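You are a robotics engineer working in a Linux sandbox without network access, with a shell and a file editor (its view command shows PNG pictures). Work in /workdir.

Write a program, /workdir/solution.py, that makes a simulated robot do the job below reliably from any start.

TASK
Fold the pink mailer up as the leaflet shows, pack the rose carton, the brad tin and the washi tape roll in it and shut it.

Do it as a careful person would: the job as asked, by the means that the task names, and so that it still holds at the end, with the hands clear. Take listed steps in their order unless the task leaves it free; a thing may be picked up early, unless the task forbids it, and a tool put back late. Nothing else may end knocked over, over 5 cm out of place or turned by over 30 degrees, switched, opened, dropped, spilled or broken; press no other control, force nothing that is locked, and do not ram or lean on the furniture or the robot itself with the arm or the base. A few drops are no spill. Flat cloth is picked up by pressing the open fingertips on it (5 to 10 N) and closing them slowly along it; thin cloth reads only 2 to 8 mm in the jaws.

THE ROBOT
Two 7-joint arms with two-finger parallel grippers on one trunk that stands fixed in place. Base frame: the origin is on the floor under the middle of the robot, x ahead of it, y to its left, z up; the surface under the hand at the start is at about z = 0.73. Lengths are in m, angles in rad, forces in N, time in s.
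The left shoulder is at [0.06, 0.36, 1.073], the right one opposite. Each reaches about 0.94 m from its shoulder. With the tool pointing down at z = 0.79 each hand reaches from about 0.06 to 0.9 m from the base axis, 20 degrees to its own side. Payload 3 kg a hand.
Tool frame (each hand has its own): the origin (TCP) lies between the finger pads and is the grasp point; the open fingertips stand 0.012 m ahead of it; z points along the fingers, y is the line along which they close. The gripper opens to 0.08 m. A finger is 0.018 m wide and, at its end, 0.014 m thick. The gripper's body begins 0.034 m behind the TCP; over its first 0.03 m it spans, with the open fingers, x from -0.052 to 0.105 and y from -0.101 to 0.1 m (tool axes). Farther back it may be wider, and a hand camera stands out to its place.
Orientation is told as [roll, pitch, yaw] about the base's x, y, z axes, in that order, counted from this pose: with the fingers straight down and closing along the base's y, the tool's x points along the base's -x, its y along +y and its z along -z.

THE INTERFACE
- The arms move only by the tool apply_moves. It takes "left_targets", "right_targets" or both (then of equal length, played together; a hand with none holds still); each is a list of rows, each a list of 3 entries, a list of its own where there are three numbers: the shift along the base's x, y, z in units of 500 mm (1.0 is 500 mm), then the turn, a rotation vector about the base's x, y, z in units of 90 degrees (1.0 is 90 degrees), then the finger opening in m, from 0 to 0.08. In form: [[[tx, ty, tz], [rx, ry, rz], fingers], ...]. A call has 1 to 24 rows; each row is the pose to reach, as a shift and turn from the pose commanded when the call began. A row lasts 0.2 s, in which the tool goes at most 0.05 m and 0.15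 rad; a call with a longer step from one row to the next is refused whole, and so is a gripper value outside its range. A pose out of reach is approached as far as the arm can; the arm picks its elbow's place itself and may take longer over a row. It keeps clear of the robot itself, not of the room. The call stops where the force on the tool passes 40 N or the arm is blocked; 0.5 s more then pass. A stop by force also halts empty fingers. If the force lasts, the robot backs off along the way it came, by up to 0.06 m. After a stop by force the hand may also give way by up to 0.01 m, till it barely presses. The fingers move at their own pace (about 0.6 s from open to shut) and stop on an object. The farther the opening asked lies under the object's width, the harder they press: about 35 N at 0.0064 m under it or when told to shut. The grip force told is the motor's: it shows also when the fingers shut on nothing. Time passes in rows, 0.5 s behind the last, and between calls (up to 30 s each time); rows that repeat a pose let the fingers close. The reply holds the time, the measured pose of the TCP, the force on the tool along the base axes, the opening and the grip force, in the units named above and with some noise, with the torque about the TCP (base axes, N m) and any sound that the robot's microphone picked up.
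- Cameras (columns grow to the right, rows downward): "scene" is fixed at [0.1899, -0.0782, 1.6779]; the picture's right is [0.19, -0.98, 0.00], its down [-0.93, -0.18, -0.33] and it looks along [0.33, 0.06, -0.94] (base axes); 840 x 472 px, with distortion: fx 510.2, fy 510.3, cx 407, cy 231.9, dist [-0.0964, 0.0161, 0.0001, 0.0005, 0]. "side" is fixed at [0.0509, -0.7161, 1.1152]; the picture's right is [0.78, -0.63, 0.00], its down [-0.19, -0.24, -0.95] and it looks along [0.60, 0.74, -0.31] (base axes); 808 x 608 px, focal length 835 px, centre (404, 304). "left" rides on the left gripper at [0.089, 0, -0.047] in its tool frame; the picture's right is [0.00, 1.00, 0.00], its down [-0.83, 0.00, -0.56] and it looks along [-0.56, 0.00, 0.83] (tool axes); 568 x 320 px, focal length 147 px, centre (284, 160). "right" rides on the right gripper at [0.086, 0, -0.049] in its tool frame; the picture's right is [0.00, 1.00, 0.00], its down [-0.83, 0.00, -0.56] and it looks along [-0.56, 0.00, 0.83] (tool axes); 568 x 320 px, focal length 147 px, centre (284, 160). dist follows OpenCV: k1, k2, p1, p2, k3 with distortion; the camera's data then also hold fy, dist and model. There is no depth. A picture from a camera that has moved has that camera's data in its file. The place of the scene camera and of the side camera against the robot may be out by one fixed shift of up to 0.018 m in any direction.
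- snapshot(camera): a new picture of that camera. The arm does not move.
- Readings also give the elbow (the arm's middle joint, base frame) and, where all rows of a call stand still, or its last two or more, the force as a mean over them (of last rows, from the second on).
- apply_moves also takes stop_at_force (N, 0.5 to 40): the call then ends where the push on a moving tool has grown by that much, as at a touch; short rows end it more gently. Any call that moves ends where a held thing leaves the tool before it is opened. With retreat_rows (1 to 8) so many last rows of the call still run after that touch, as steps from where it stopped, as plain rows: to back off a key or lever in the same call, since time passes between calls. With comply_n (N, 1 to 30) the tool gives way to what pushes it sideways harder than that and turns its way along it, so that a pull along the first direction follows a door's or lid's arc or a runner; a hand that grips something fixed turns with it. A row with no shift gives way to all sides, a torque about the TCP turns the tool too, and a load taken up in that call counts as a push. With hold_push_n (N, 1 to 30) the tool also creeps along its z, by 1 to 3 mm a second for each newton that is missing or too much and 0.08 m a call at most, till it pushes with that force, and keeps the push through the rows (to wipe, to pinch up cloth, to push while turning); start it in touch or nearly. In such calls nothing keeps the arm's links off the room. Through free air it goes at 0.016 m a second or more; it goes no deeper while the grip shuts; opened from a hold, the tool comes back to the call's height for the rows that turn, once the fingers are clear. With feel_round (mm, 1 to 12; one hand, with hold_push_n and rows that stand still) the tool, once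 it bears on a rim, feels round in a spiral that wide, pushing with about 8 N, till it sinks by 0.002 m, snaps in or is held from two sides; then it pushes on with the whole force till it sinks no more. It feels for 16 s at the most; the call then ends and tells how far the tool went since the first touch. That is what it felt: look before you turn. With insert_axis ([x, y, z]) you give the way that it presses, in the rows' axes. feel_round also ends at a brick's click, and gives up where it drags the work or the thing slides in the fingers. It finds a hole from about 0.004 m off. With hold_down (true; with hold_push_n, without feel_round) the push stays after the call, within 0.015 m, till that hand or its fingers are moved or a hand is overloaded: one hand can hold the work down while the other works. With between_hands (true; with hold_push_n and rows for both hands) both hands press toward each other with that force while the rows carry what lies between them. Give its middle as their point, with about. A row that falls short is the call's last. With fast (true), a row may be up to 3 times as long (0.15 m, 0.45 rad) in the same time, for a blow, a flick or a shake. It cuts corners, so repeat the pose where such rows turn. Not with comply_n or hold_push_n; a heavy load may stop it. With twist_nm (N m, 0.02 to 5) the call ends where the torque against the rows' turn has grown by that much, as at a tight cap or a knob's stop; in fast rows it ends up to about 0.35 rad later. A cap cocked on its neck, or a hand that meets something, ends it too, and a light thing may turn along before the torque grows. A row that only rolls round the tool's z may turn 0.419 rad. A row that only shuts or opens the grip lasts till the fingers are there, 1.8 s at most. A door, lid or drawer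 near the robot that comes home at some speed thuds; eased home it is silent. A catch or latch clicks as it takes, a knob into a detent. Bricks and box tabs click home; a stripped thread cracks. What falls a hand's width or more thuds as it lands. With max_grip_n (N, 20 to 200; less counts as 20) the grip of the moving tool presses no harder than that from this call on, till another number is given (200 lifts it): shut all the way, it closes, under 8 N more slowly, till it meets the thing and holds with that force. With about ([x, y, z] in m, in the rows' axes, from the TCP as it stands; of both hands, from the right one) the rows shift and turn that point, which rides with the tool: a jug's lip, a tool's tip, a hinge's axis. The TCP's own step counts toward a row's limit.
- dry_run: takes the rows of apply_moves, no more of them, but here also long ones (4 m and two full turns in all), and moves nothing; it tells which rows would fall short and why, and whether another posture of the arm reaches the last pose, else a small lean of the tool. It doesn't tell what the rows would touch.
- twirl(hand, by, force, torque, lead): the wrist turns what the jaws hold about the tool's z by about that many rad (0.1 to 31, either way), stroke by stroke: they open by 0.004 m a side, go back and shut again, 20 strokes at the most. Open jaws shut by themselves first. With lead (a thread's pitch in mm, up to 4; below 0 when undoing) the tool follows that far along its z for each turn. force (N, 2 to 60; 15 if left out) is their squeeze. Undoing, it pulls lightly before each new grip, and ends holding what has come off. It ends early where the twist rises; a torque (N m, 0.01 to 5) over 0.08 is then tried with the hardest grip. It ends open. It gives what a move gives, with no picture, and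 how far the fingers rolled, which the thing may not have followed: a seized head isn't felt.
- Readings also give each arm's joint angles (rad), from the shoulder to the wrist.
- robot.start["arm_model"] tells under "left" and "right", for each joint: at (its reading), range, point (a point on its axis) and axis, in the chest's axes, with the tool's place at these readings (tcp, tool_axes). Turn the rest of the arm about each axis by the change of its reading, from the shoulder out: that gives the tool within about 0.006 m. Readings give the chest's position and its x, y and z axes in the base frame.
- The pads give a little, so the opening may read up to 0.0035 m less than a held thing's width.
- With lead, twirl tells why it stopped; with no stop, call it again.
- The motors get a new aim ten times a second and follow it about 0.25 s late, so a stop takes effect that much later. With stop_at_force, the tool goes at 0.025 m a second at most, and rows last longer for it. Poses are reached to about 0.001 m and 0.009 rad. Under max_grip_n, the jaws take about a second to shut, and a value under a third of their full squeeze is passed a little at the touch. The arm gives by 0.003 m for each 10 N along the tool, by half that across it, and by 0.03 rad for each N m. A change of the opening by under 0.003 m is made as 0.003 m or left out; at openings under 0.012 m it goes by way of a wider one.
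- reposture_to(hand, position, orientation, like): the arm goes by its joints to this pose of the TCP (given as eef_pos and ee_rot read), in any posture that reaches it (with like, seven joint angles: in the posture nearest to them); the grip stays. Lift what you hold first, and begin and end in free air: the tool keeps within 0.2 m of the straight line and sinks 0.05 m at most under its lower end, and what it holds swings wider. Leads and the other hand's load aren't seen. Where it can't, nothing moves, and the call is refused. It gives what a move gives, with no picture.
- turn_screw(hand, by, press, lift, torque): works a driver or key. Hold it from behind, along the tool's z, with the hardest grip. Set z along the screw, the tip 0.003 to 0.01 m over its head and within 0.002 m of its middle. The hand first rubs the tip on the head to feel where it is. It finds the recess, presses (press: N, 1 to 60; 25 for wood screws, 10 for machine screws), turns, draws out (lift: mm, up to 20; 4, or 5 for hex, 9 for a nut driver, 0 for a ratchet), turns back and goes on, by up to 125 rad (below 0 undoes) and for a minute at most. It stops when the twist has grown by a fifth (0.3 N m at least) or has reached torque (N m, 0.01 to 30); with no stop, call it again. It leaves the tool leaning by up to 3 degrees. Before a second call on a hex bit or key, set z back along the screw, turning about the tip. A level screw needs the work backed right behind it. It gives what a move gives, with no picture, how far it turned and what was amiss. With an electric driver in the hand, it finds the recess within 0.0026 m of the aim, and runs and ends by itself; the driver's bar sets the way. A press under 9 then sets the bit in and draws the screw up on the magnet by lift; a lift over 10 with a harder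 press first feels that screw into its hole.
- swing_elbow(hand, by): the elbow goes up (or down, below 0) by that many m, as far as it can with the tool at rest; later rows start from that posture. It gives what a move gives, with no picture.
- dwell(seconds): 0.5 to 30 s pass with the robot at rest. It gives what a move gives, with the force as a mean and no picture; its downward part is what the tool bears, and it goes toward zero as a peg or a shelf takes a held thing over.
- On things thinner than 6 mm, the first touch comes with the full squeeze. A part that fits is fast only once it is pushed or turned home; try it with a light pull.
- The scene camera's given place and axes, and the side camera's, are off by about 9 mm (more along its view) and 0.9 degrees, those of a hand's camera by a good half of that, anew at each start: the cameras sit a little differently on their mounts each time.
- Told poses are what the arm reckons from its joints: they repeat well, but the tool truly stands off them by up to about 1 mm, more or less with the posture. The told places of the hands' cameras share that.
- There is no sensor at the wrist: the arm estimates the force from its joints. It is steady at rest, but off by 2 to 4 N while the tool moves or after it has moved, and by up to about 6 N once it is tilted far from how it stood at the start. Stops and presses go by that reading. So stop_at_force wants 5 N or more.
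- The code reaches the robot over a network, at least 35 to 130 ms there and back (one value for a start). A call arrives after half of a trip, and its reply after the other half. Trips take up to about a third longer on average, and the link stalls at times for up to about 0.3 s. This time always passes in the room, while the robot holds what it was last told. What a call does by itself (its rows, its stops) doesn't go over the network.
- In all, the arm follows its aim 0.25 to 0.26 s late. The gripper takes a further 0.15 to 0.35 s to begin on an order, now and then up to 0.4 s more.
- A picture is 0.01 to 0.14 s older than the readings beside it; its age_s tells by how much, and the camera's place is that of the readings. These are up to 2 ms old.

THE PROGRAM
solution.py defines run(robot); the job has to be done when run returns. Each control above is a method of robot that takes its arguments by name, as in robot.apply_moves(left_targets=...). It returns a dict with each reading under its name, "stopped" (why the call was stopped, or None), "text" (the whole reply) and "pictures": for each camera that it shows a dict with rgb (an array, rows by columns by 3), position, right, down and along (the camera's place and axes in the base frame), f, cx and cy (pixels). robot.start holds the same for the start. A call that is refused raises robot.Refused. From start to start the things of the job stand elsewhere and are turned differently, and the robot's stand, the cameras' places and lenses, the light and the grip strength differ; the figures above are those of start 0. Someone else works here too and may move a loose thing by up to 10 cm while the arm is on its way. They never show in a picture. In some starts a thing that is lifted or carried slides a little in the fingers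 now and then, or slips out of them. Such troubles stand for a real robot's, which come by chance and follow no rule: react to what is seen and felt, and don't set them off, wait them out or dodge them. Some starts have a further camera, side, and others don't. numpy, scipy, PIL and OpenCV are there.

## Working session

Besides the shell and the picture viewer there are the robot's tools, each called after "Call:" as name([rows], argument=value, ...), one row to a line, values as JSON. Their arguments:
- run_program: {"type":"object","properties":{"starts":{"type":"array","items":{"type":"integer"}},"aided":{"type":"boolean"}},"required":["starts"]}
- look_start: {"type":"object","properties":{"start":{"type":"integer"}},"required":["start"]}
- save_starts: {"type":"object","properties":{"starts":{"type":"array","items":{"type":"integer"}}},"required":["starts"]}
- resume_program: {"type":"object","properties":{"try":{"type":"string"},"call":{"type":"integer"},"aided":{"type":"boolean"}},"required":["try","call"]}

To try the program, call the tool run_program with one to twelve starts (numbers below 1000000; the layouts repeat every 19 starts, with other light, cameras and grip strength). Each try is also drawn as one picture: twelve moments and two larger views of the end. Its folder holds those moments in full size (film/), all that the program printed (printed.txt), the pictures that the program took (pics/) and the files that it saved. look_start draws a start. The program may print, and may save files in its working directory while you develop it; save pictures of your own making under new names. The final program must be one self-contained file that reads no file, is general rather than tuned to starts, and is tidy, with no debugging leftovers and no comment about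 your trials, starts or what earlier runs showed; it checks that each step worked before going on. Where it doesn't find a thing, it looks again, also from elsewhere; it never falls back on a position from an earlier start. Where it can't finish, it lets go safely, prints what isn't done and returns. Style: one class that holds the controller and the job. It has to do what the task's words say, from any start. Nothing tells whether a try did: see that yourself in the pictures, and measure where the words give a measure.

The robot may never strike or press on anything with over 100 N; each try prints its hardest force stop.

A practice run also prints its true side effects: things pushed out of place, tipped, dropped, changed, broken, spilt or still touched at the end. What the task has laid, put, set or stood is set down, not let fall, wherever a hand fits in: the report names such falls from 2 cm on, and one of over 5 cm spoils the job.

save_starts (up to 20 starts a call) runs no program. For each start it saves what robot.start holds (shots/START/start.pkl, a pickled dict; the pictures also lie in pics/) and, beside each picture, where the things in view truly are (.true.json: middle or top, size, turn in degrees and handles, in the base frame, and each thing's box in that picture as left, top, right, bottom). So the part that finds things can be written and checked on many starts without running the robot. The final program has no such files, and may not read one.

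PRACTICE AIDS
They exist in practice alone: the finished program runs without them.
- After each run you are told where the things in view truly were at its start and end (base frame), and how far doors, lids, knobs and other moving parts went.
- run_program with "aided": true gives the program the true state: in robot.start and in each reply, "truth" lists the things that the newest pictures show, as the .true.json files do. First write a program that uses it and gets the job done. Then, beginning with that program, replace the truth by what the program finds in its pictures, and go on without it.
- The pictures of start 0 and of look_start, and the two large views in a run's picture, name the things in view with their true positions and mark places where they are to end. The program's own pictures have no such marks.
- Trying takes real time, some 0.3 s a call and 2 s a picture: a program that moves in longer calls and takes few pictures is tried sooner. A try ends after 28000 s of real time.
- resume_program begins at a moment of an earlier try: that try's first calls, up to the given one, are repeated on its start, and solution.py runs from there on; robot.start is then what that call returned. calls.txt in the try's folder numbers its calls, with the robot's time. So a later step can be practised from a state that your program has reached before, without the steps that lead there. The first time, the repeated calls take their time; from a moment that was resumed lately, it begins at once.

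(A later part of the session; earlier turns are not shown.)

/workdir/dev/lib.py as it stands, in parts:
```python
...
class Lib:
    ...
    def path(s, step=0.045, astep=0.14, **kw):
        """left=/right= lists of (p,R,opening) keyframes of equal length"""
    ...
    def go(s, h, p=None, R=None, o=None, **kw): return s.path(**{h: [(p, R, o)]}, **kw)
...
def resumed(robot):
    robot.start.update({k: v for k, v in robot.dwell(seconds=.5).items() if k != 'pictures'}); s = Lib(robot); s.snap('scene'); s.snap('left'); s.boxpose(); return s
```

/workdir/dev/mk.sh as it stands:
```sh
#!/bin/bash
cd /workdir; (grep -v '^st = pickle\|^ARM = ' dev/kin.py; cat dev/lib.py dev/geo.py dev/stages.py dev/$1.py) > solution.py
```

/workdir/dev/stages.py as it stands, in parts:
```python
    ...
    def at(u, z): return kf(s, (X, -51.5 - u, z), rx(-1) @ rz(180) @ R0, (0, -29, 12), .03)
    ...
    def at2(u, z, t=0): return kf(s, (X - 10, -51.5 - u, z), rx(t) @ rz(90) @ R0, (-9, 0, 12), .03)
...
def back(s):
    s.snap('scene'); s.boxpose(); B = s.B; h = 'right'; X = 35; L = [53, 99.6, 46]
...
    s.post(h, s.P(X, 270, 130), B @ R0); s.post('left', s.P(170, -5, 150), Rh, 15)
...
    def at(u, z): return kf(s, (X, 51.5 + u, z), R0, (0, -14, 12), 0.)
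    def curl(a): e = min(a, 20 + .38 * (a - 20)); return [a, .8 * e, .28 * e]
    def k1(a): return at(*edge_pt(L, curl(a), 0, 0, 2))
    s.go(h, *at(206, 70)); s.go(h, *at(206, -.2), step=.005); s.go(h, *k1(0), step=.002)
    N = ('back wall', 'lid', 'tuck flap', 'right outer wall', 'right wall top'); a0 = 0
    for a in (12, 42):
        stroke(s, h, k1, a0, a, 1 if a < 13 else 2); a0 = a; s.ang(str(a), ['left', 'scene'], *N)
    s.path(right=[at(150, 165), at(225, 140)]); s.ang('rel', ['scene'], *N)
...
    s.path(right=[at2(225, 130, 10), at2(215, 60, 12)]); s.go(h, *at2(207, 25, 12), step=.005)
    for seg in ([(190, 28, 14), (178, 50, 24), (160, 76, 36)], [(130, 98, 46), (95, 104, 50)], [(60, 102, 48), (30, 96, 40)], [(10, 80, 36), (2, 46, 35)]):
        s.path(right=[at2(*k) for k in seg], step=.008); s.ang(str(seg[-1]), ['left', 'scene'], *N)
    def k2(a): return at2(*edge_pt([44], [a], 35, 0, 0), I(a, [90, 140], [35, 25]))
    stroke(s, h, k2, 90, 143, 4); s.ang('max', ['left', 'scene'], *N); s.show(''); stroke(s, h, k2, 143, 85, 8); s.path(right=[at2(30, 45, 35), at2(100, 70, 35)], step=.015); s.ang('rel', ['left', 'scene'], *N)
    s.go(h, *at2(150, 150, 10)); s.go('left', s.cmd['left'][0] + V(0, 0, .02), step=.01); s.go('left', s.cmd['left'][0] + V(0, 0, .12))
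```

Call:
run_program(starts=[13], aided=true)

```text
start 13: the program ran to its end; ended at 111 s after 79 calls; force stops 0; side effects: none; picture: runs/017_start13/film.png
truly, at the start (base frame, m): pink mailer middle [0.475, -0.059, 0.731], turned -173.0 degrees; rose carton middle [0.489, 0.405, 0.746], turned -5.0 degrees; pink mailer inside top [0.476, -0.063, 0.733], turned -173.0 degrees; brad tin middle [0.471, 0.317, 0.746], turned -11.0 degrees; washi tape roll middle [0.454, 0.229, 0.746], turned -11.0 degrees; small project board middle [0.471, 0.317, 0.733], turned -11.0 degrees; pink mailer right outer wall middle [0.366, -0.072, 0.731], turned to -0.0 degrees (shut 90.0, open 0.0); pink mailer right front ear middle [0.365, 0.005, 0.731], turned to -0.0 degrees (shut 90.0, open 0.0); pink mailer right wall top middle [0.336, -0.076, 0.731], turned to -0.0 degrees (shut 90.0, open 0.0); pink mailer front wall middle [0.466, 0.018, 0.731], turned to 0.0 degrees (shut 90.0, open 0.0); pink mailer right back ear middle [0.383, -0.147, 0.731], turned to 0.0 degrees (shut 90.0, open 0.0); pink mailer right inner wall middle [0.307, -0.079, 0.731], turned to -0.0 degrees (shut 90.0, open 0.0); pink mailer back wall middle [0.484, -0.137, 0.731], turned to -0.0 degrees (shut 90.0, open 0.0); pink mailer left outer wall middle [0.584, -0.046, 0.731], turned to -0.0 degrees (shut 90.0, open 0.0); pink mailer left front ear middle [0.568, 0.029, 0.731], turned to -0.0 degrees (shut 90.0, open 0.0); pink mailer right lid wing middle [0.403, -0.224, 0.731], turned to 0.0 degrees (shut 90.0, open 0.0)
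truly, at the end (base frame, m): pink mailer middle [0.476, -0.059, 0.732], turned -173.0 degrees; rose carton middle [0.489, 0.405, 0.746], turned -5.0 degrees; pink mailer inside top [0.476, -0.063, 0.733], turned -173.0 degrees; brad tin middle [0.471, 0.317, 0.746], turned -11.0 degrees; washi tape roll middle [0.454, 0.229, 0.746], turned -11.0 degrees; pink mailer right front ear middle [0.367, -0.013, 0.756], turned to -1.0 degrees (shut 90.0, open 0.0); pink mailer right inner wall middle [0.308, -0.08, 0.732], turned to 0.2 degrees (shut 90.0, open 0.0); pink mailer right wall top middle [0.337, -0.077, 0.732], turned to -0.1 degrees (shut 90.0, open 0.0); pink mailer tuck flap middle [0.504, -0.284, 0.741], turned to 0.6 degrees (shut 90.0, open 0.0); pink mailer right outer wall middle [0.366, -0.073, 0.732], turned to -0.2 degrees (shut 90.0, open 0.0); pink mailer lid middle [0.495, -0.213, 0.735], turned to 4.4 degrees (shut 90.0, open 0.0); pink mailer right back ear middle [0.384, -0.148, 0.732], turned to 0.4 degrees (shut 90.0, open 0.0); pink mailer right lid wing middle [0.404, -0.225, 0.736], turned to -0.0 degrees (shut 90.0, open 0.0); pink mailer left lid wing middle [0.585, -0.202, 0.735], turned to -0.0 degrees (shut 90.0, open 0.0); pink mailer front wall middle [0.468, 0.0, 0.757], turned to 71.1 degrees (shut 90.0, open 0.0); pink mailer back wall middle [0.485, -0.137, 0.732], turned to 0.4 degrees (shut 90.0, open 0.0)
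truly, parts that move: pink mailer right outer wall turns from 90 (shut) to 0 (open) degrees: -0 at the start, -0.6 to 0.8 on the way, -0.2 at the end; pink mailer right front ear turns from 90 (shut) to 0 (open) degrees: -0 at the start, -9.9 to -0 on the way, -1 at the end; pink mailer right wall top turns from 90 (shut) to 0 (open) degrees: -0 at the start, -0.2 to 0.2 on the way, -0.1 at the end; pink mailer front wall turns from 90 (shut) to 0 (open) degrees: 0 at the start, 0 to 139.9 on the way, 71.1 at the end; pink mailer right back ear turns from 90 (shut) to 0 (open) degrees: 0 at the start, 0 to 0.4 on the way, 0.4 at the end; pink mailer right inner wall turns from 90 (shut) to 0 (open) degrees: -0 at the start, -0 to 0.3 on the way, 0.2 at the end; pink mailer back wall turns from 90 (shut) to 0 (open) degrees: -0 at the start, -0 to 10.4 on the way, 0.4 at the end; pink mailer left outer wall turns from 90 (shut) to 0 (open) degrees: -0 at the start, -0 to 0.1 on the way, 0.1 at the end
post left [-0.9   0.62  1.42  2.55 -0.98  0.76  1.43] [-0.88  0.57  1.41  2.55 -0.93  0.73  1.41] err 0.0004  t=3
post right [-0.97  0.82  1.3   2.41 -0.95  0.66 -0.66] [-0.96  0.79  1.29  2.42 -0.92  0.64 -0.68] err 0.0005  t=7
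hold right 6.0 [ 4.1  1.6 19.3] [-0.2 -0.5  6.9]
rel t=29 {'front wall': 19.5} [0.475, -0.06, 0.731] -173.0 0
max t=43 {'front wall': 139.9} [0.476, -0.06, 0.731] -173.0 0
 t=43.0 l p=[ 0.4367 -0.032   0.77  ] err=[-0.   2.6  2.2] aerr=0.3 F=[-0.4  9.8  4. ] o=0.0298
 t=43.0 r p=[ 0.4935 -0.0815  0.7472] err=[0.6 0.2 6.9] aerr=0.6 F=[-3.4 -4.4 21.7] o=0.0799
rel t=46 {'front wall': 71.2} [0.476, -0.059, 0.731] -173.0 0
post right [-1.53  0.79  1.45  2.58 -1.17  0.88 -2.41] [-1.52  0.78  1.45  2.58 -1.16  0.87 -2.41] err 0.0005  t=52
post left [ 0.11  0.32  0.97  2.39 -0.98  0.68  1.98] [ 0.13  0.32  0.96  2.39 -0.97  0.68  1.98] err 0.0005  t=56
hold left 6.0 [ 1.5 -5.2 18.1] [0.1 0.4 7.1]
12 t=77 {'back wall': 10.4, 'lid': 11.0, 'tuck flap': 3.3, 'right outer wall': 0.6, 'right wall top': -0.2} [0.476, -0.059, 0.732] -173.0 1
42 t=81 {'back wall': 0.4, 'lid': 4.3, 'tuck flap': 0.6, 'right outer wall': -0.6, 'right wall top': 0.2} [0.476, -0.059, 0.732] -173.0 0
rel t=82 {'back wall': 0.4, 'lid': 4.3, 'tuck flap': 0.6, 'right outer wall': -0.6, 'right wall top': 0.2} [0.476, -0.059, 0.732] -173.0 0
(160, 76, 36) t=91 {'back wall': 0.4, 'lid': 4.4, 'tuck flap': 0.6, 'right outer wall': -0.4, 'right wall top': 0.1} [0.476, -0.059, 0.732] -173.0 0
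(95, 104, 50) t=94 {'back wall': 0.4, 'lid': 4.4, 'tuck flap': 0.6, 'right outer wall': -0.4, 'right wall top': 0.1} [0.476, -0.059, 0.732] -173.0 0
(30, 96, 40) t=96 {'back wall': 0.4, 'lid': 4.4, 'tuck flap': 0.6, 'right outer wall': -0.3, 'right wall top': 0.0} [0.476, -0.059, 0.732] -173.0 0
(2, 46, 35) t=99 {'back wall': 0.4, 'lid': 4.4, 'tuck flap': 0.6, 'right outer wall': -0.3, 'right wall top': 0.0} [0.476, -0.059, 0.732] -173.0 0
max t=103 {'back wall': 0.4, 'lid': 4.4, 'tuck flap': 0.6, 'right outer wall': -0.3, 'right wall top': -0.0} [0.476, -0.06, 0.732] -173.0 0
 t=102.6 l p=[ 0.3204 -0.0794  0.7475] err=[ 0.2 -0.4  7.1] aerr=0.3 F=[ 1.7  4.3 17.4] o=0.0660
 t=102.6 r p=[ 0.4609 -0.092   0.7674] err=[0.  0.5 1.2] aerr=0.3 F=[ 0.3 -0.9 -0.5] o=0.0199
rel t=107 {'back wall': 0.4, 'lid': 4.4, 'tuck flap': 0.6, 'right outer wall': -0.2, 'right wall top': -0.0} [0.476, -0.06, 0.732] -173.0 0
```

```bash
cd /workdir/dev; python3 - <<'EOF'
s=open('stages.py').read()
s=s.replace("def curl(a): e = min(a, 20 + .38 * (a - 20)); return [a, .8 * e, .28 * e]","def curl(a): return [a, a, .3 * a]")
s=s.replace("for a in (12, 42):","for a in (12, 28):").replace("s.path(right=[at(150, 165), at(225, 140)])","s.path(right=[at(175, 110), at(205, 70), at(225, 70)], step=.02)")
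s=s.replace("s.path(right=[at2(225, 130, 10), at2(215, 60, 12)]); s.go(h, *at2(207, 25, 12), step=.005)","s.path(right=[at2(215, 70, 0), at2(207, 25, 0)]); s.path(right=[at2(205, 3, 0), at2(196.5, 3, 0)], step=.004)")
s=s.replace("[(190, 28, 14), (178, 50, 24)","[(194.5, 12, 5), (189, 29, 14), (178, 50, 24)")
open('stages.py','w').write(s)
EOF
cat > e9.py <<'EOF'
def run(robot):
    s = resumed(robot); back(s)
EOF
./mk.sh e9; grep -n reposture ../runs/017_start13/calls.txt
```

```text
1:1 3.0 s reposture_to
3:3 7.2 s reposture_to
32:32 51.7 s reposture_to
34:34 56.0 s reposture_to
```

Call:
resume_program(try="017_start13", call=30, aided=true)

```text
start 13: the program crashed; ended at 69 s after 18 calls; force stops 0; side effects: swap box right inner is still touched; picture: runs/018_start13/film.png
truly, at the start (base frame, m): pink mailer middle [0.475, -0.059, 0.731], turned -173.0 degrees; rose carton middle [0.489, 0.405, 0.746], turned -5.0 degrees; pink mailer inside top [0.476, -0.063, 0.733], turned -173.0 degrees; brad tin middle [0.471, 0.317, 0.746], turned -11.0 degrees; washi tape roll middle [0.454, 0.229, 0.746], turned -11.0 degrees; small project board middle [0.471, 0.317, 0.733], turned -11.0 degrees; pink mailer right outer wall middle [0.366, -0.072, 0.731], turned to -0.0 degrees (shut 90.0, open 0.0); pink mailer right front ear middle [0.365, 0.005, 0.731], turned to -0.0 degrees (shut 90.0, open 0.0); pink mailer right wall top middle [0.336, -0.076, 0.731], turned to -0.0 degrees (shut 90.0, open 0.0); pink mailer front wall middle [0.466, 0.018, 0.731], turned to 0.0 degrees (shut 90.0, open 0.0); pink mailer right back ear middle [0.383, -0.147, 0.731], turned to 0.0 degrees (shut 90.0, open 0.0); pink mailer right inner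 wall middle [0.307, -0.079, 0.731], turned to -0.0 degrees (shut 90.0, open 0.0); pink mailer back wall middle [0.484, -0.137, 0.731], turned to -0.0 degrees (shut 90.0, open 0.0); pink mailer left outer wall middle [0.584, -0.046, 0.731], turned to -0.0 degrees (shut 90.0, open 0.0); pink mailer left front ear middle [0.568, 0.029, 0.731], turned to -0.0 degrees (shut 90.0, open 0.0); pink mailer right lid wing middle [0.403, -0.224, 0.731], turned to 0.0 degrees (shut 90.0, open 0.0)
truly, at the end (base frame, m): pink mailer middle [0.475, -0.06, 0.732], turned -173.0 degrees; rose carton middle [0.489, 0.405, 0.746], turned -5.0 degrees; pink mailer inside top [0.476, -0.064, 0.733], turned -173.0 degrees; brad tin middle [0.471, 0.317, 0.746], turned -11.0 degrees; washi tape roll middle [0.454, 0.229, 0.746], turned -11.0 degrees; pink mailer right inner wall middle [0.308, -0.081, 0.731], turned to 0.2 degrees (shut 90.0, open 0.0); pink mailer right wall top middle [0.337, -0.077, 0.731], turned to -0.1 degrees (shut 90.0, open 0.0); pink mailer right outer wall middle [0.366, -0.074, 0.731], turned to -0.0 degrees (shut 90.0, open 0.0); pink mailer right front ear middle [0.367, -0.013, 0.755], turned to -1.0 degrees (shut 90.0, open 0.0); pink mailer right back ear middle [0.383, -0.149, 0.732], turned to 0.0 degrees (shut 90.0, open 0.0); pink mailer tuck flap middle [0.503, -0.286, 0.732], turned to -0.0 degrees (shut 90.0, open 0.0); pink mailer front wall middle [0.468, -0.001, 0.756], turned to 71.1 degrees (shut 90.0, open 0.0); pink mailer right lid wing middle [0.404, -0.225, 0.732], turned to -0.0 degrees (shut 90.0, open 0.0); pink mailer back wall middle [0.485, -0.138, 0.732], turned to -0.0 degrees (shut 90.0, open 0.0); pink mailer lid middle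 [0.494, -0.214, 0.732], turned to -0.0 degrees (shut 90.0, open 0.0); folded yellow t-shirt middle [0.505, -0.505, 0.761], turned -89.0 degrees
truly, parts that move: pink mailer right outer wall turns from 90 (shut) to 0 (open) degrees: -0 at the start, -0 to -0 on the way, -0 at the end; pink mailer right front ear turns from 90 (shut) to 0 (open) degrees: -0 at the start, -9.9 to -0 on the way, -1 at the end; pink mailer right wall top turns from 90 (shut) to 0 (open) degrees: -0 at the start, -0.1 to -0 on the way, -0.1 at the end; pink mailer front wall turns from 90 (shut) to 0 (open) degrees: 0 at the start, 0 to 139.9 on the way, 71.1 at the end; pink mailer right back ear turns from 90 (shut) to 0 (open) degrees: 0 at the start, 0 to 0 on the way, 0 at the end; pink mailer right inner wall turns from 90 (shut) to 0 (open) degrees: -0 at the start, -0 to 0.2 on the way, 0.2 at the end; pink mailer back wall turns from 90 (shut) to 0 (open) degrees: -0 at the start, -0 to 0.1 on the way, -0 at the end; pink mailer left outer wall turns from 90 (shut) to 0 (open) degrees: -0 at the start, -0 to -0 on the way, 0 at the end
post right [-1.53  0.79  1.45  2.58 -1.17  0.88 -2.41] [-1.53  0.78  1.45  2.58 -1.16  0.87 -2.4 ] err 0.0007  t=53
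post left [ 0.11  0.32  0.97  2.39 -0.98  0.68  1.98] [ 0.11  0.32  0.98  2.39 -0.98  0.69  1.98] err 0.0004  t=58
   SHORT
       []
    t=69.3 l p=[ 0.3204 -0.0795  0.7475] err=[ 0.2 -0.5  8.1] aerr=0.6 F=[-1.1  5.  19.2] o=0.0660
[[1.436, 0.586, -0.375, 2.337, -0.506, 0.171, 1.745]]
Traceback (most recent call last):
  File "solution.py", line 238, in run
    s = resumed(robot); back(s)
                        ~~~~^^^
  File "solution.py", line 221, in back
    s.hold2('left', (160, 0, 3), Rh, 0.066, n=18, off=(8, 0, 11.5))
    ~~~~~~~^^^^^^^^^^^^^^^^^^^^^^^^^^^^^^^^^^^^^^^^^^^^^^^^^^^^^^^^
  File "solution.py", line 157, in hold2
    s.go(h, s.tcp(V(*pt) - V(0, 0, d), R, off), step=.001); f = s.force(h) - f0
    ~~~~^^^^^^^^^^^^^^^^^^^^^^^^^^^^^^^^^^^^^^^^^^^^^^^^^^
  File "solution.py", line 125, in go
    def go(s, h, p=None, R=None, o=None, **kw): return s.path(**{h: [(p, R, o)]}, **kw)
                                                       ~~~~~~^^^^^^^^^^^^^^^^^^^^^^^^^^
  File "solution.py", line 123, in path
    raise SystemError('short')
SystemError: short
```

```bash
cd /workdir; ls dev runs
```

```text
dev:
e1.py
e2.py
e3.py
e4.py
e5.py
e6.py
e7.py
e8.py
e9.py
fit2.py
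fitcoll.py
geo.py
kin.py
lib.py
mk.sh
model.py
rect.py
stages.py
t1.py
t2.py
t3.py

runs:
002_start16
003_start2
004_start7
005_start7
006_start6
007_start6
008_start6
009_start6
010_start13
011_start4
012_start13
013_start13
014_start13
015_start13
016_start13
017_start13
018_start13
```

```bash
cd /workdir; cat dev/mk.sh; cat dev/lib.py; cat dev/stages.py; cat dev/e9.py
```

```text
#!/bin/bash
cd /workdir; (grep -v '^st = pickle\|^ARM = ' dev/kin.py; cat dev/lib.py dev/geo.py dev/stages.py dev/$1.py) > solution.py
import numpy as np, cv2, json, pickle, time
from scipy.spatial.transform import Rotation as Rot
np.set_printoptions(precision=4, suppress=True, linewidth=200)
R0 = np.diag([-1., 1., -1.])
def rx(a): return Rot.from_euler('x', a, degrees=True).as_matrix()
def ry(a): return Rot.from_euler('y', a, degrees=True).as_matrix()
def rz(a): return Rot.from_euler('z', a, degrees=True).as_matrix()
def V(*a): return np.array(a, float)
HANDS = ('left', 'right'); ARM = {}
class Lib:
    def __init__(s, robot):
        s.r = robot; s.last = robot.start; s.cmd = {}; s.T = {}; s.n = 0
        for h in HANDS:
            p, R = s.pose(h); s.cmd[h] = [p, R, s.last[h + '_opening']]
        s.take(robot.start)
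        if 'arm_model' in robot.start: ARM.update({h: Arm(robot.start['arm_model'][h]) for h in HANDS})
        else: ARM.update({h: Arm(m) for h, m in pickle.load(open('/workdir/shots/0/start.pkl', 'rb'))['arm_model'].items()})
    def take(s, rep):
        if 'left_eef_pos' in rep: s.last = rep
        t = rep.get('truth')
        if t:
            if isinstance(t, dict):
                for v in t.values():
                    if isinstance(v, dict): v = v.get('things', [])
                    if isinstance(v, list):
                        for x in v: s.T[x['name']] = x
            else:
                for x in t: s.T[x['name']] = x
        return rep
    def pose(s, h):
        return np.array(s.last[h + '_eef_pos'], float), Rot.from_euler('xyz', s.last[h + '_ee_rot']).as_matrix() @ R0
    def force(s, h): return np.array(s.last[h + '_ft_force'])
    def sync(s, h): s.cmd[h][0], s.cmd[h][1] = s.pose(h)
    def snap(s, cam):
        rep = s.take(s.r.snapshot(camera=cam)); return rep['pictures'][cam]
    def path(s, step=0.045, astep=0.14, **kw):
        """left=/right= lists of (p,R,opening) keyframes of equal length"""
        keys = {h: kw.pop(h) for h in HANDS if h in kw}
        cur = {h: list(s.cmd[h]) for h in keys}; rows = {h: [] for h in keys}
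        for i in range(len(next(iter(keys.values())))):
            n = 1; tgt = {}
            for h in keys:
                k = keys[h][i]; k = [cur[h][j] if k[j] is None else k[j] for j in range(3)]; tgt[h] = k
                n = max(n, int(np.ceil(np.linalg.norm(k[0] - cur[h][0]) / step)), int(np.ceil(Rot.from_matrix(k[1] @ cur[h][1].T).magnitude() / astep)))
            for h in keys:
                k = tgt[h]; w = Rot.from_matrix(k[1] @ cur[h][1].T).as_rotvec()
                for j in range(1, n + 1):
                    rows[h].append([cur[h][0] + (k[0] - cur[h][0]) * j / n, Rot.from_rotvec(w * j / n).as_matrix() @ cur[h][1], k[2]])
                cur[h] = k
        N = len(next(iter(rows.values()))); nc = int(np.ceil(N / 24)); a = 0
        for c in range(nc):
            b = int(round(N * (c + 1) / nc)); args = dict(kw)
            for h in keys:
                p0, Q0, _ = s.cmd[h]
                args[h + '_targets'] = [[((p - p0) / .5).tolist(), (Rot.from_matrix(R @ Q0.T).as_rotvec() / (np.pi / 2)).tolist(), float(np.clip(o, 0, .08))] for p, R, o in rows[h][a:b]]
            rep = s.take(s.r.apply_moves(**args)); s.n += 1
            for h in keys: s.cmd[h] = list(rows[h][b - 1])
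            a = b
            if rep['stopped']:
                print('   STOP', rep['stopped'])
                for h in keys: s.sync(h)
                break
            if any(np.linalg.norm(s.pose(h)[0] - s.cmd[h][0]) > .008 for h in keys):
                print('   SHORT'); s.tail(rep); s.show('   ', keys); print([s.last[h + '_joint angles'] for h in keys])
                raise SystemError('short')
        return rep
    def go(s, h, p=None, R=None, o=None, **kw): return s.path(**{h: [(p, R, o)]}, **kw)
    def show(s, tag, hs=HANDS):
        for h in hs:
            p, R = s.pose(h); e = (p - s.cmd[h][0]) * 1000
            print('%s t=%.1f %s p=%s err=%s aerr=%.1f F=%s o=%.4f' % (tag, s.last['clock'], h[0], p, np.round(e, 1), np.degrees(Rot.from_matrix(R @ s.cmd[h][1].T).magnitude()), np.round(s.force(h), 1), s.last[h + '_opening']))
    def boxpose(s):
        m = s.T['pink mailer']; s.B = rz(m['yaw']); s.c = V(m['centre'][0], m['centre'][1], 0.73)
    def P(s, x, y, z): return s.c + s.B @ V(x, y, z) / 1000
    def angles(s, tag=''):
        print(tag, 'ANG', {n[12:].replace('right ', 'R').replace('left ', 'L'): t['now'] for n, t in s.T.items() if 'now' in t}, {k: s.T['pink mailer'][k] for k in ('centre', 'yaw', 'tilt')})
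    def press(s, h, n=8, rows=6, **kw):
        o = s.cmd[h][2]
        rep = s.take(s.r.apply_moves(**{h + '_targets': [[[0, 0, 0], [0, 0, 0], o]] * rows}, hold_push_n=n, **kw))
        if rep['stopped']: print('   STOP', rep['stopped'])
        return rep
    def tail(s, rep): print('      ', [l for l in rep['text'].split('\n') if not l.startswith(('left', 'right', 'chest', 'clock'))])
    def tcp(s, pt, R, off): return s.P(*pt) - R @ V(*off) / 1000
    def ang(s, tag, cams, *names):
        for c in cams: s.snap(c)
        m = s.T['pink mailer']
        print(tag, 't=%.0f' % s.last['clock'], {n: s.T.get('pink mailer ' + n, {}).get('now') for n in names}, m['centre'], m['yaw'], m['tilt'])
    def hold(s, h, pt, R, o, n=10, off=(0, 0, 12)):
        s.path(**{h: [(s.tcp(V(*pt) + V(0, 0, 110), R, off), R, o), (s.tcp(V(*pt) + V(0, 0, 12), R, off), R, o)]})
        s.go(h, s.tcp(V(*pt) + V(0, 0, 2), R, off), step=.004)
        s.press(h, n, 10, hold_down=True); s.sync(h)
def sind(a): return np.sin(np.radians(a))
def cosd(a): return np.cos(np.radians(a))
def hold2(s, h, pt, R, o, n=14, off=(0, 0, 12)):
    """position-based hold: steps down till the force is n"""
    s.path(**{h: [(s.tcp(V(*pt) + V(0, 0, 110), R, off), R, o), (s.tcp(V(*pt) + V(0, 0, 12), R, off), R, o)]})
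    s.go(h, s.tcp(V(*pt) + V(0, 0, 2), R, off), step=.004); f0 = s.force(h)
    for d in np.arange(0, 8, 1.):
        s.go(h, s.tcp(V(*pt) - V(0, 0, d), R, off), step=.001); f = s.force(h) - f0
        if f[2] > n: break
    print('hold', h, d, np.round(f @ s.B, 1), np.round((s.pose(h)[0] - s.cmd[h][0]) @ s.B * 1000, 1))
Lib.hold2 = hold2
def chain(L, A):
    """tip (outward, up), last panel's angle of a chain hinged at (0, 1.5)"""
    p = V(0, 1.5); t = 0
    for l, a in zip(L, A): t += a; p = p + l * V(cosd(t), sind(t))
    return p, t
def edge_pt(L, A, tilt, slide, pre):
    """finger's leading lower edge (outward, up) for a chain at angles A"""
    p, t = chain(L, A); c = p + 1.5 * V(sind(t), -cosd(t)); b = max(t, 90 - tilt)
    return c - slide * V(cosd(b), sind(b)) - pre * V(cosd(t), sind(t))

def post(s, h, p, R, sw=45, o=None):
    q, e = solve(h, p, R, sw)
    rep = s.take(s.r.reposture_to(hand=h, position=p.tolist(), orientation=Rot.from_matrix(R @ R0).as_euler('xyz').tolist(), like=q.tolist())); s.sync(h)
    print('post', h, np.round(q, 2), np.round(s.last[h + '_joint angles'], 2), 'err %.4f' % np.linalg.norm(s.cmd[h][0] - p), rep['stopped'] or '', 't=%.0f' % s.last['clock'])
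    s.go(h, p, R, o)
Lib.post = post
def sw(s): return [round(swivel(h, np.array(s.last[h + '_joint angles']))) for h in HANDS]
Lib.sw = sw
def stroke(s, h, key, a0, a1, d=3): return s.path(**{h: [key(a) for a in np.linspace(a0, a1, int(abs(a1 - a0) / d) + 2)[1:]]})
def resumed(robot):
    robot.start.update({k: v for k, v in robot.dwell(seconds=.5).items() if k != 'pictures'}); s = Lib(robot); s.snap('scene'); s.snap('left'); s.boxpose(); return s
I = np.interp
def kf(s, pt, R, off, o): R = s.B @ R; return (s.tcp(pt, R, off), R, o)
def front(s):
    B = s.B; h = 'left'; N = ('front wall',); X = 45
    s.post('left', s.P(X, -170, 140), B @ rz(180) @ R0, 35); s.post('right', s.P(-10, 70, 140), B @ rx(-15) @ rz(-90) @ R0)
    s.hold2('right', (-15, 29, 3), B @ rx(-17) @ rz(-90) @ R0, 0.08, n=18, off=(8, 0, 11.5))
    def at(u, z): return kf(s, (X, -51.5 - u, z), rx(-1) @ rz(180) @ R0, (0, -29, 12), .03)
    def k1(a): return at(50 * cosd(a) + 1.7 * sind(a), 1.5 + 50 * sind(a) - 1.7 * cosd(a))
    s.go(h, *at(70, 120)); s.go(h, *at(60, 20)); s.go(h, *at(60, -.2), step=.004); s.go(h, *k1(0), step=.002)
    stroke(s, h, k1, 0, 52); s.path(left=[at(48, 47), at(70, 50)]); s.ang('rel', [h], *N)
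    def at2(u, z, t=0): return kf(s, (X - 10, -51.5 - u, z), rx(t) @ rz(90) @ R0, (-9, 0, 12), .03)
    def k2(a): t = I(a, [25, 60, 90, 140], [0, 15, 22, 22]); return at2(*edge_pt([52.5], [a], t, I(a, [15, 65, 140], [9, 10, 7]), 0), t)
    s.path(left=[at2(75, 50), at2(62, 20)]); s.go(h, *at2(58, 5), step=.005); s.go(h, *k2(15), step=.004)
    stroke(s, h, k2, 15, 143, 4); s.ang('max', [h], *N); s.show(''); stroke(s, h, k2, 143, 60, 8); s.ang('rel', [h], *N)
    s.go(h, *at2(50, 130)); s.go('right', s.cmd['right'][0] + V(0, 0, .1))
def back(s):
    s.snap('scene'); s.boxpose(); B = s.B; h = 'right'; X = 35; L = [53, 99.6, 46]
    Rh = B @ ry(18) @ rz(180) @ R0
    s.post(h, s.P(X, 270, 130), B @ R0); s.post('left', s.P(170, -5, 150), Rh, 15)
    s.hold2('left', (160, 0, 3), Rh, 0.066, n=18, off=(8, 0, 11.5))
    def at(u, z): return kf(s, (X, 51.5 + u, z), R0, (0, -14, 12), 0.)
    def curl(a): return [a, a, .3 * a]
    def k1(a): return at(*edge_pt(L, curl(a), 0, 0, 2))
    s.go(h, *at(206, 70)); s.go(h, *at(206, -.2), step=.005); s.go(h, *k1(0), step=.002)
    N = ('back wall', 'lid', 'tuck flap', 'right outer wall', 'right wall top'); a0 = 0
    for a in (12, 28):
        stroke(s, h, k1, a0, a, 1 if a < 13 else 2); a0 = a; s.ang(str(a), ['left', 'scene'], *N)
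    s.path(right=[at(175, 110), at(205, 70), at(225, 70)], step=.02); s.ang('rel', ['scene'], *N)
    def at2(u, z, t): return kf(s, (18, 51.5 + u, z), rx(-t) @ rz(-90) @ R0, (-9, 0, 12), .02)
    s.path(right=[at2(215, 70, 0), at2(207, 25, 0)]); s.path(right=[at2(205, 3, 0), at2(196.5, 3, 0)], step=.004)
    for seg in ([(194.5, 12, 5), (189, 29, 14), (178, 50, 24), (160, 76, 36)], [(130, 98, 46), (95, 104, 50)], [(60, 102, 48), (30, 96, 40)], [(10, 80, 36), (2, 46, 35)]):
        s.path(right=[at2(*k) for k in seg], step=.008); s.ang(str(seg[-1]), ['left', 'scene'], *N)
    def k2(a): return at2(*edge_pt([44], [a], 35, 0, 0), I(a, [90, 140], [35, 25]))
    stroke(s, h, k2, 90, 143, 4); s.ang('max', ['left', 'scene'], *N); s.show(''); stroke(s, h, k2, 143, 85, 8); s.path(right=[at2(30, 45, 35), at2(100, 70, 35)], step=.015); s.ang('rel', ['left', 'scene'], *N)
    s.go(h, *at2(150, 150, 10)); s.go('left', s.cmd['left'][0] + V(0, 0, .02), step=.01); s.go('left', s.cmd['left'][0] + V(0, 0, .12))
def run(robot):
    s = resumed(robot); back(s)
```

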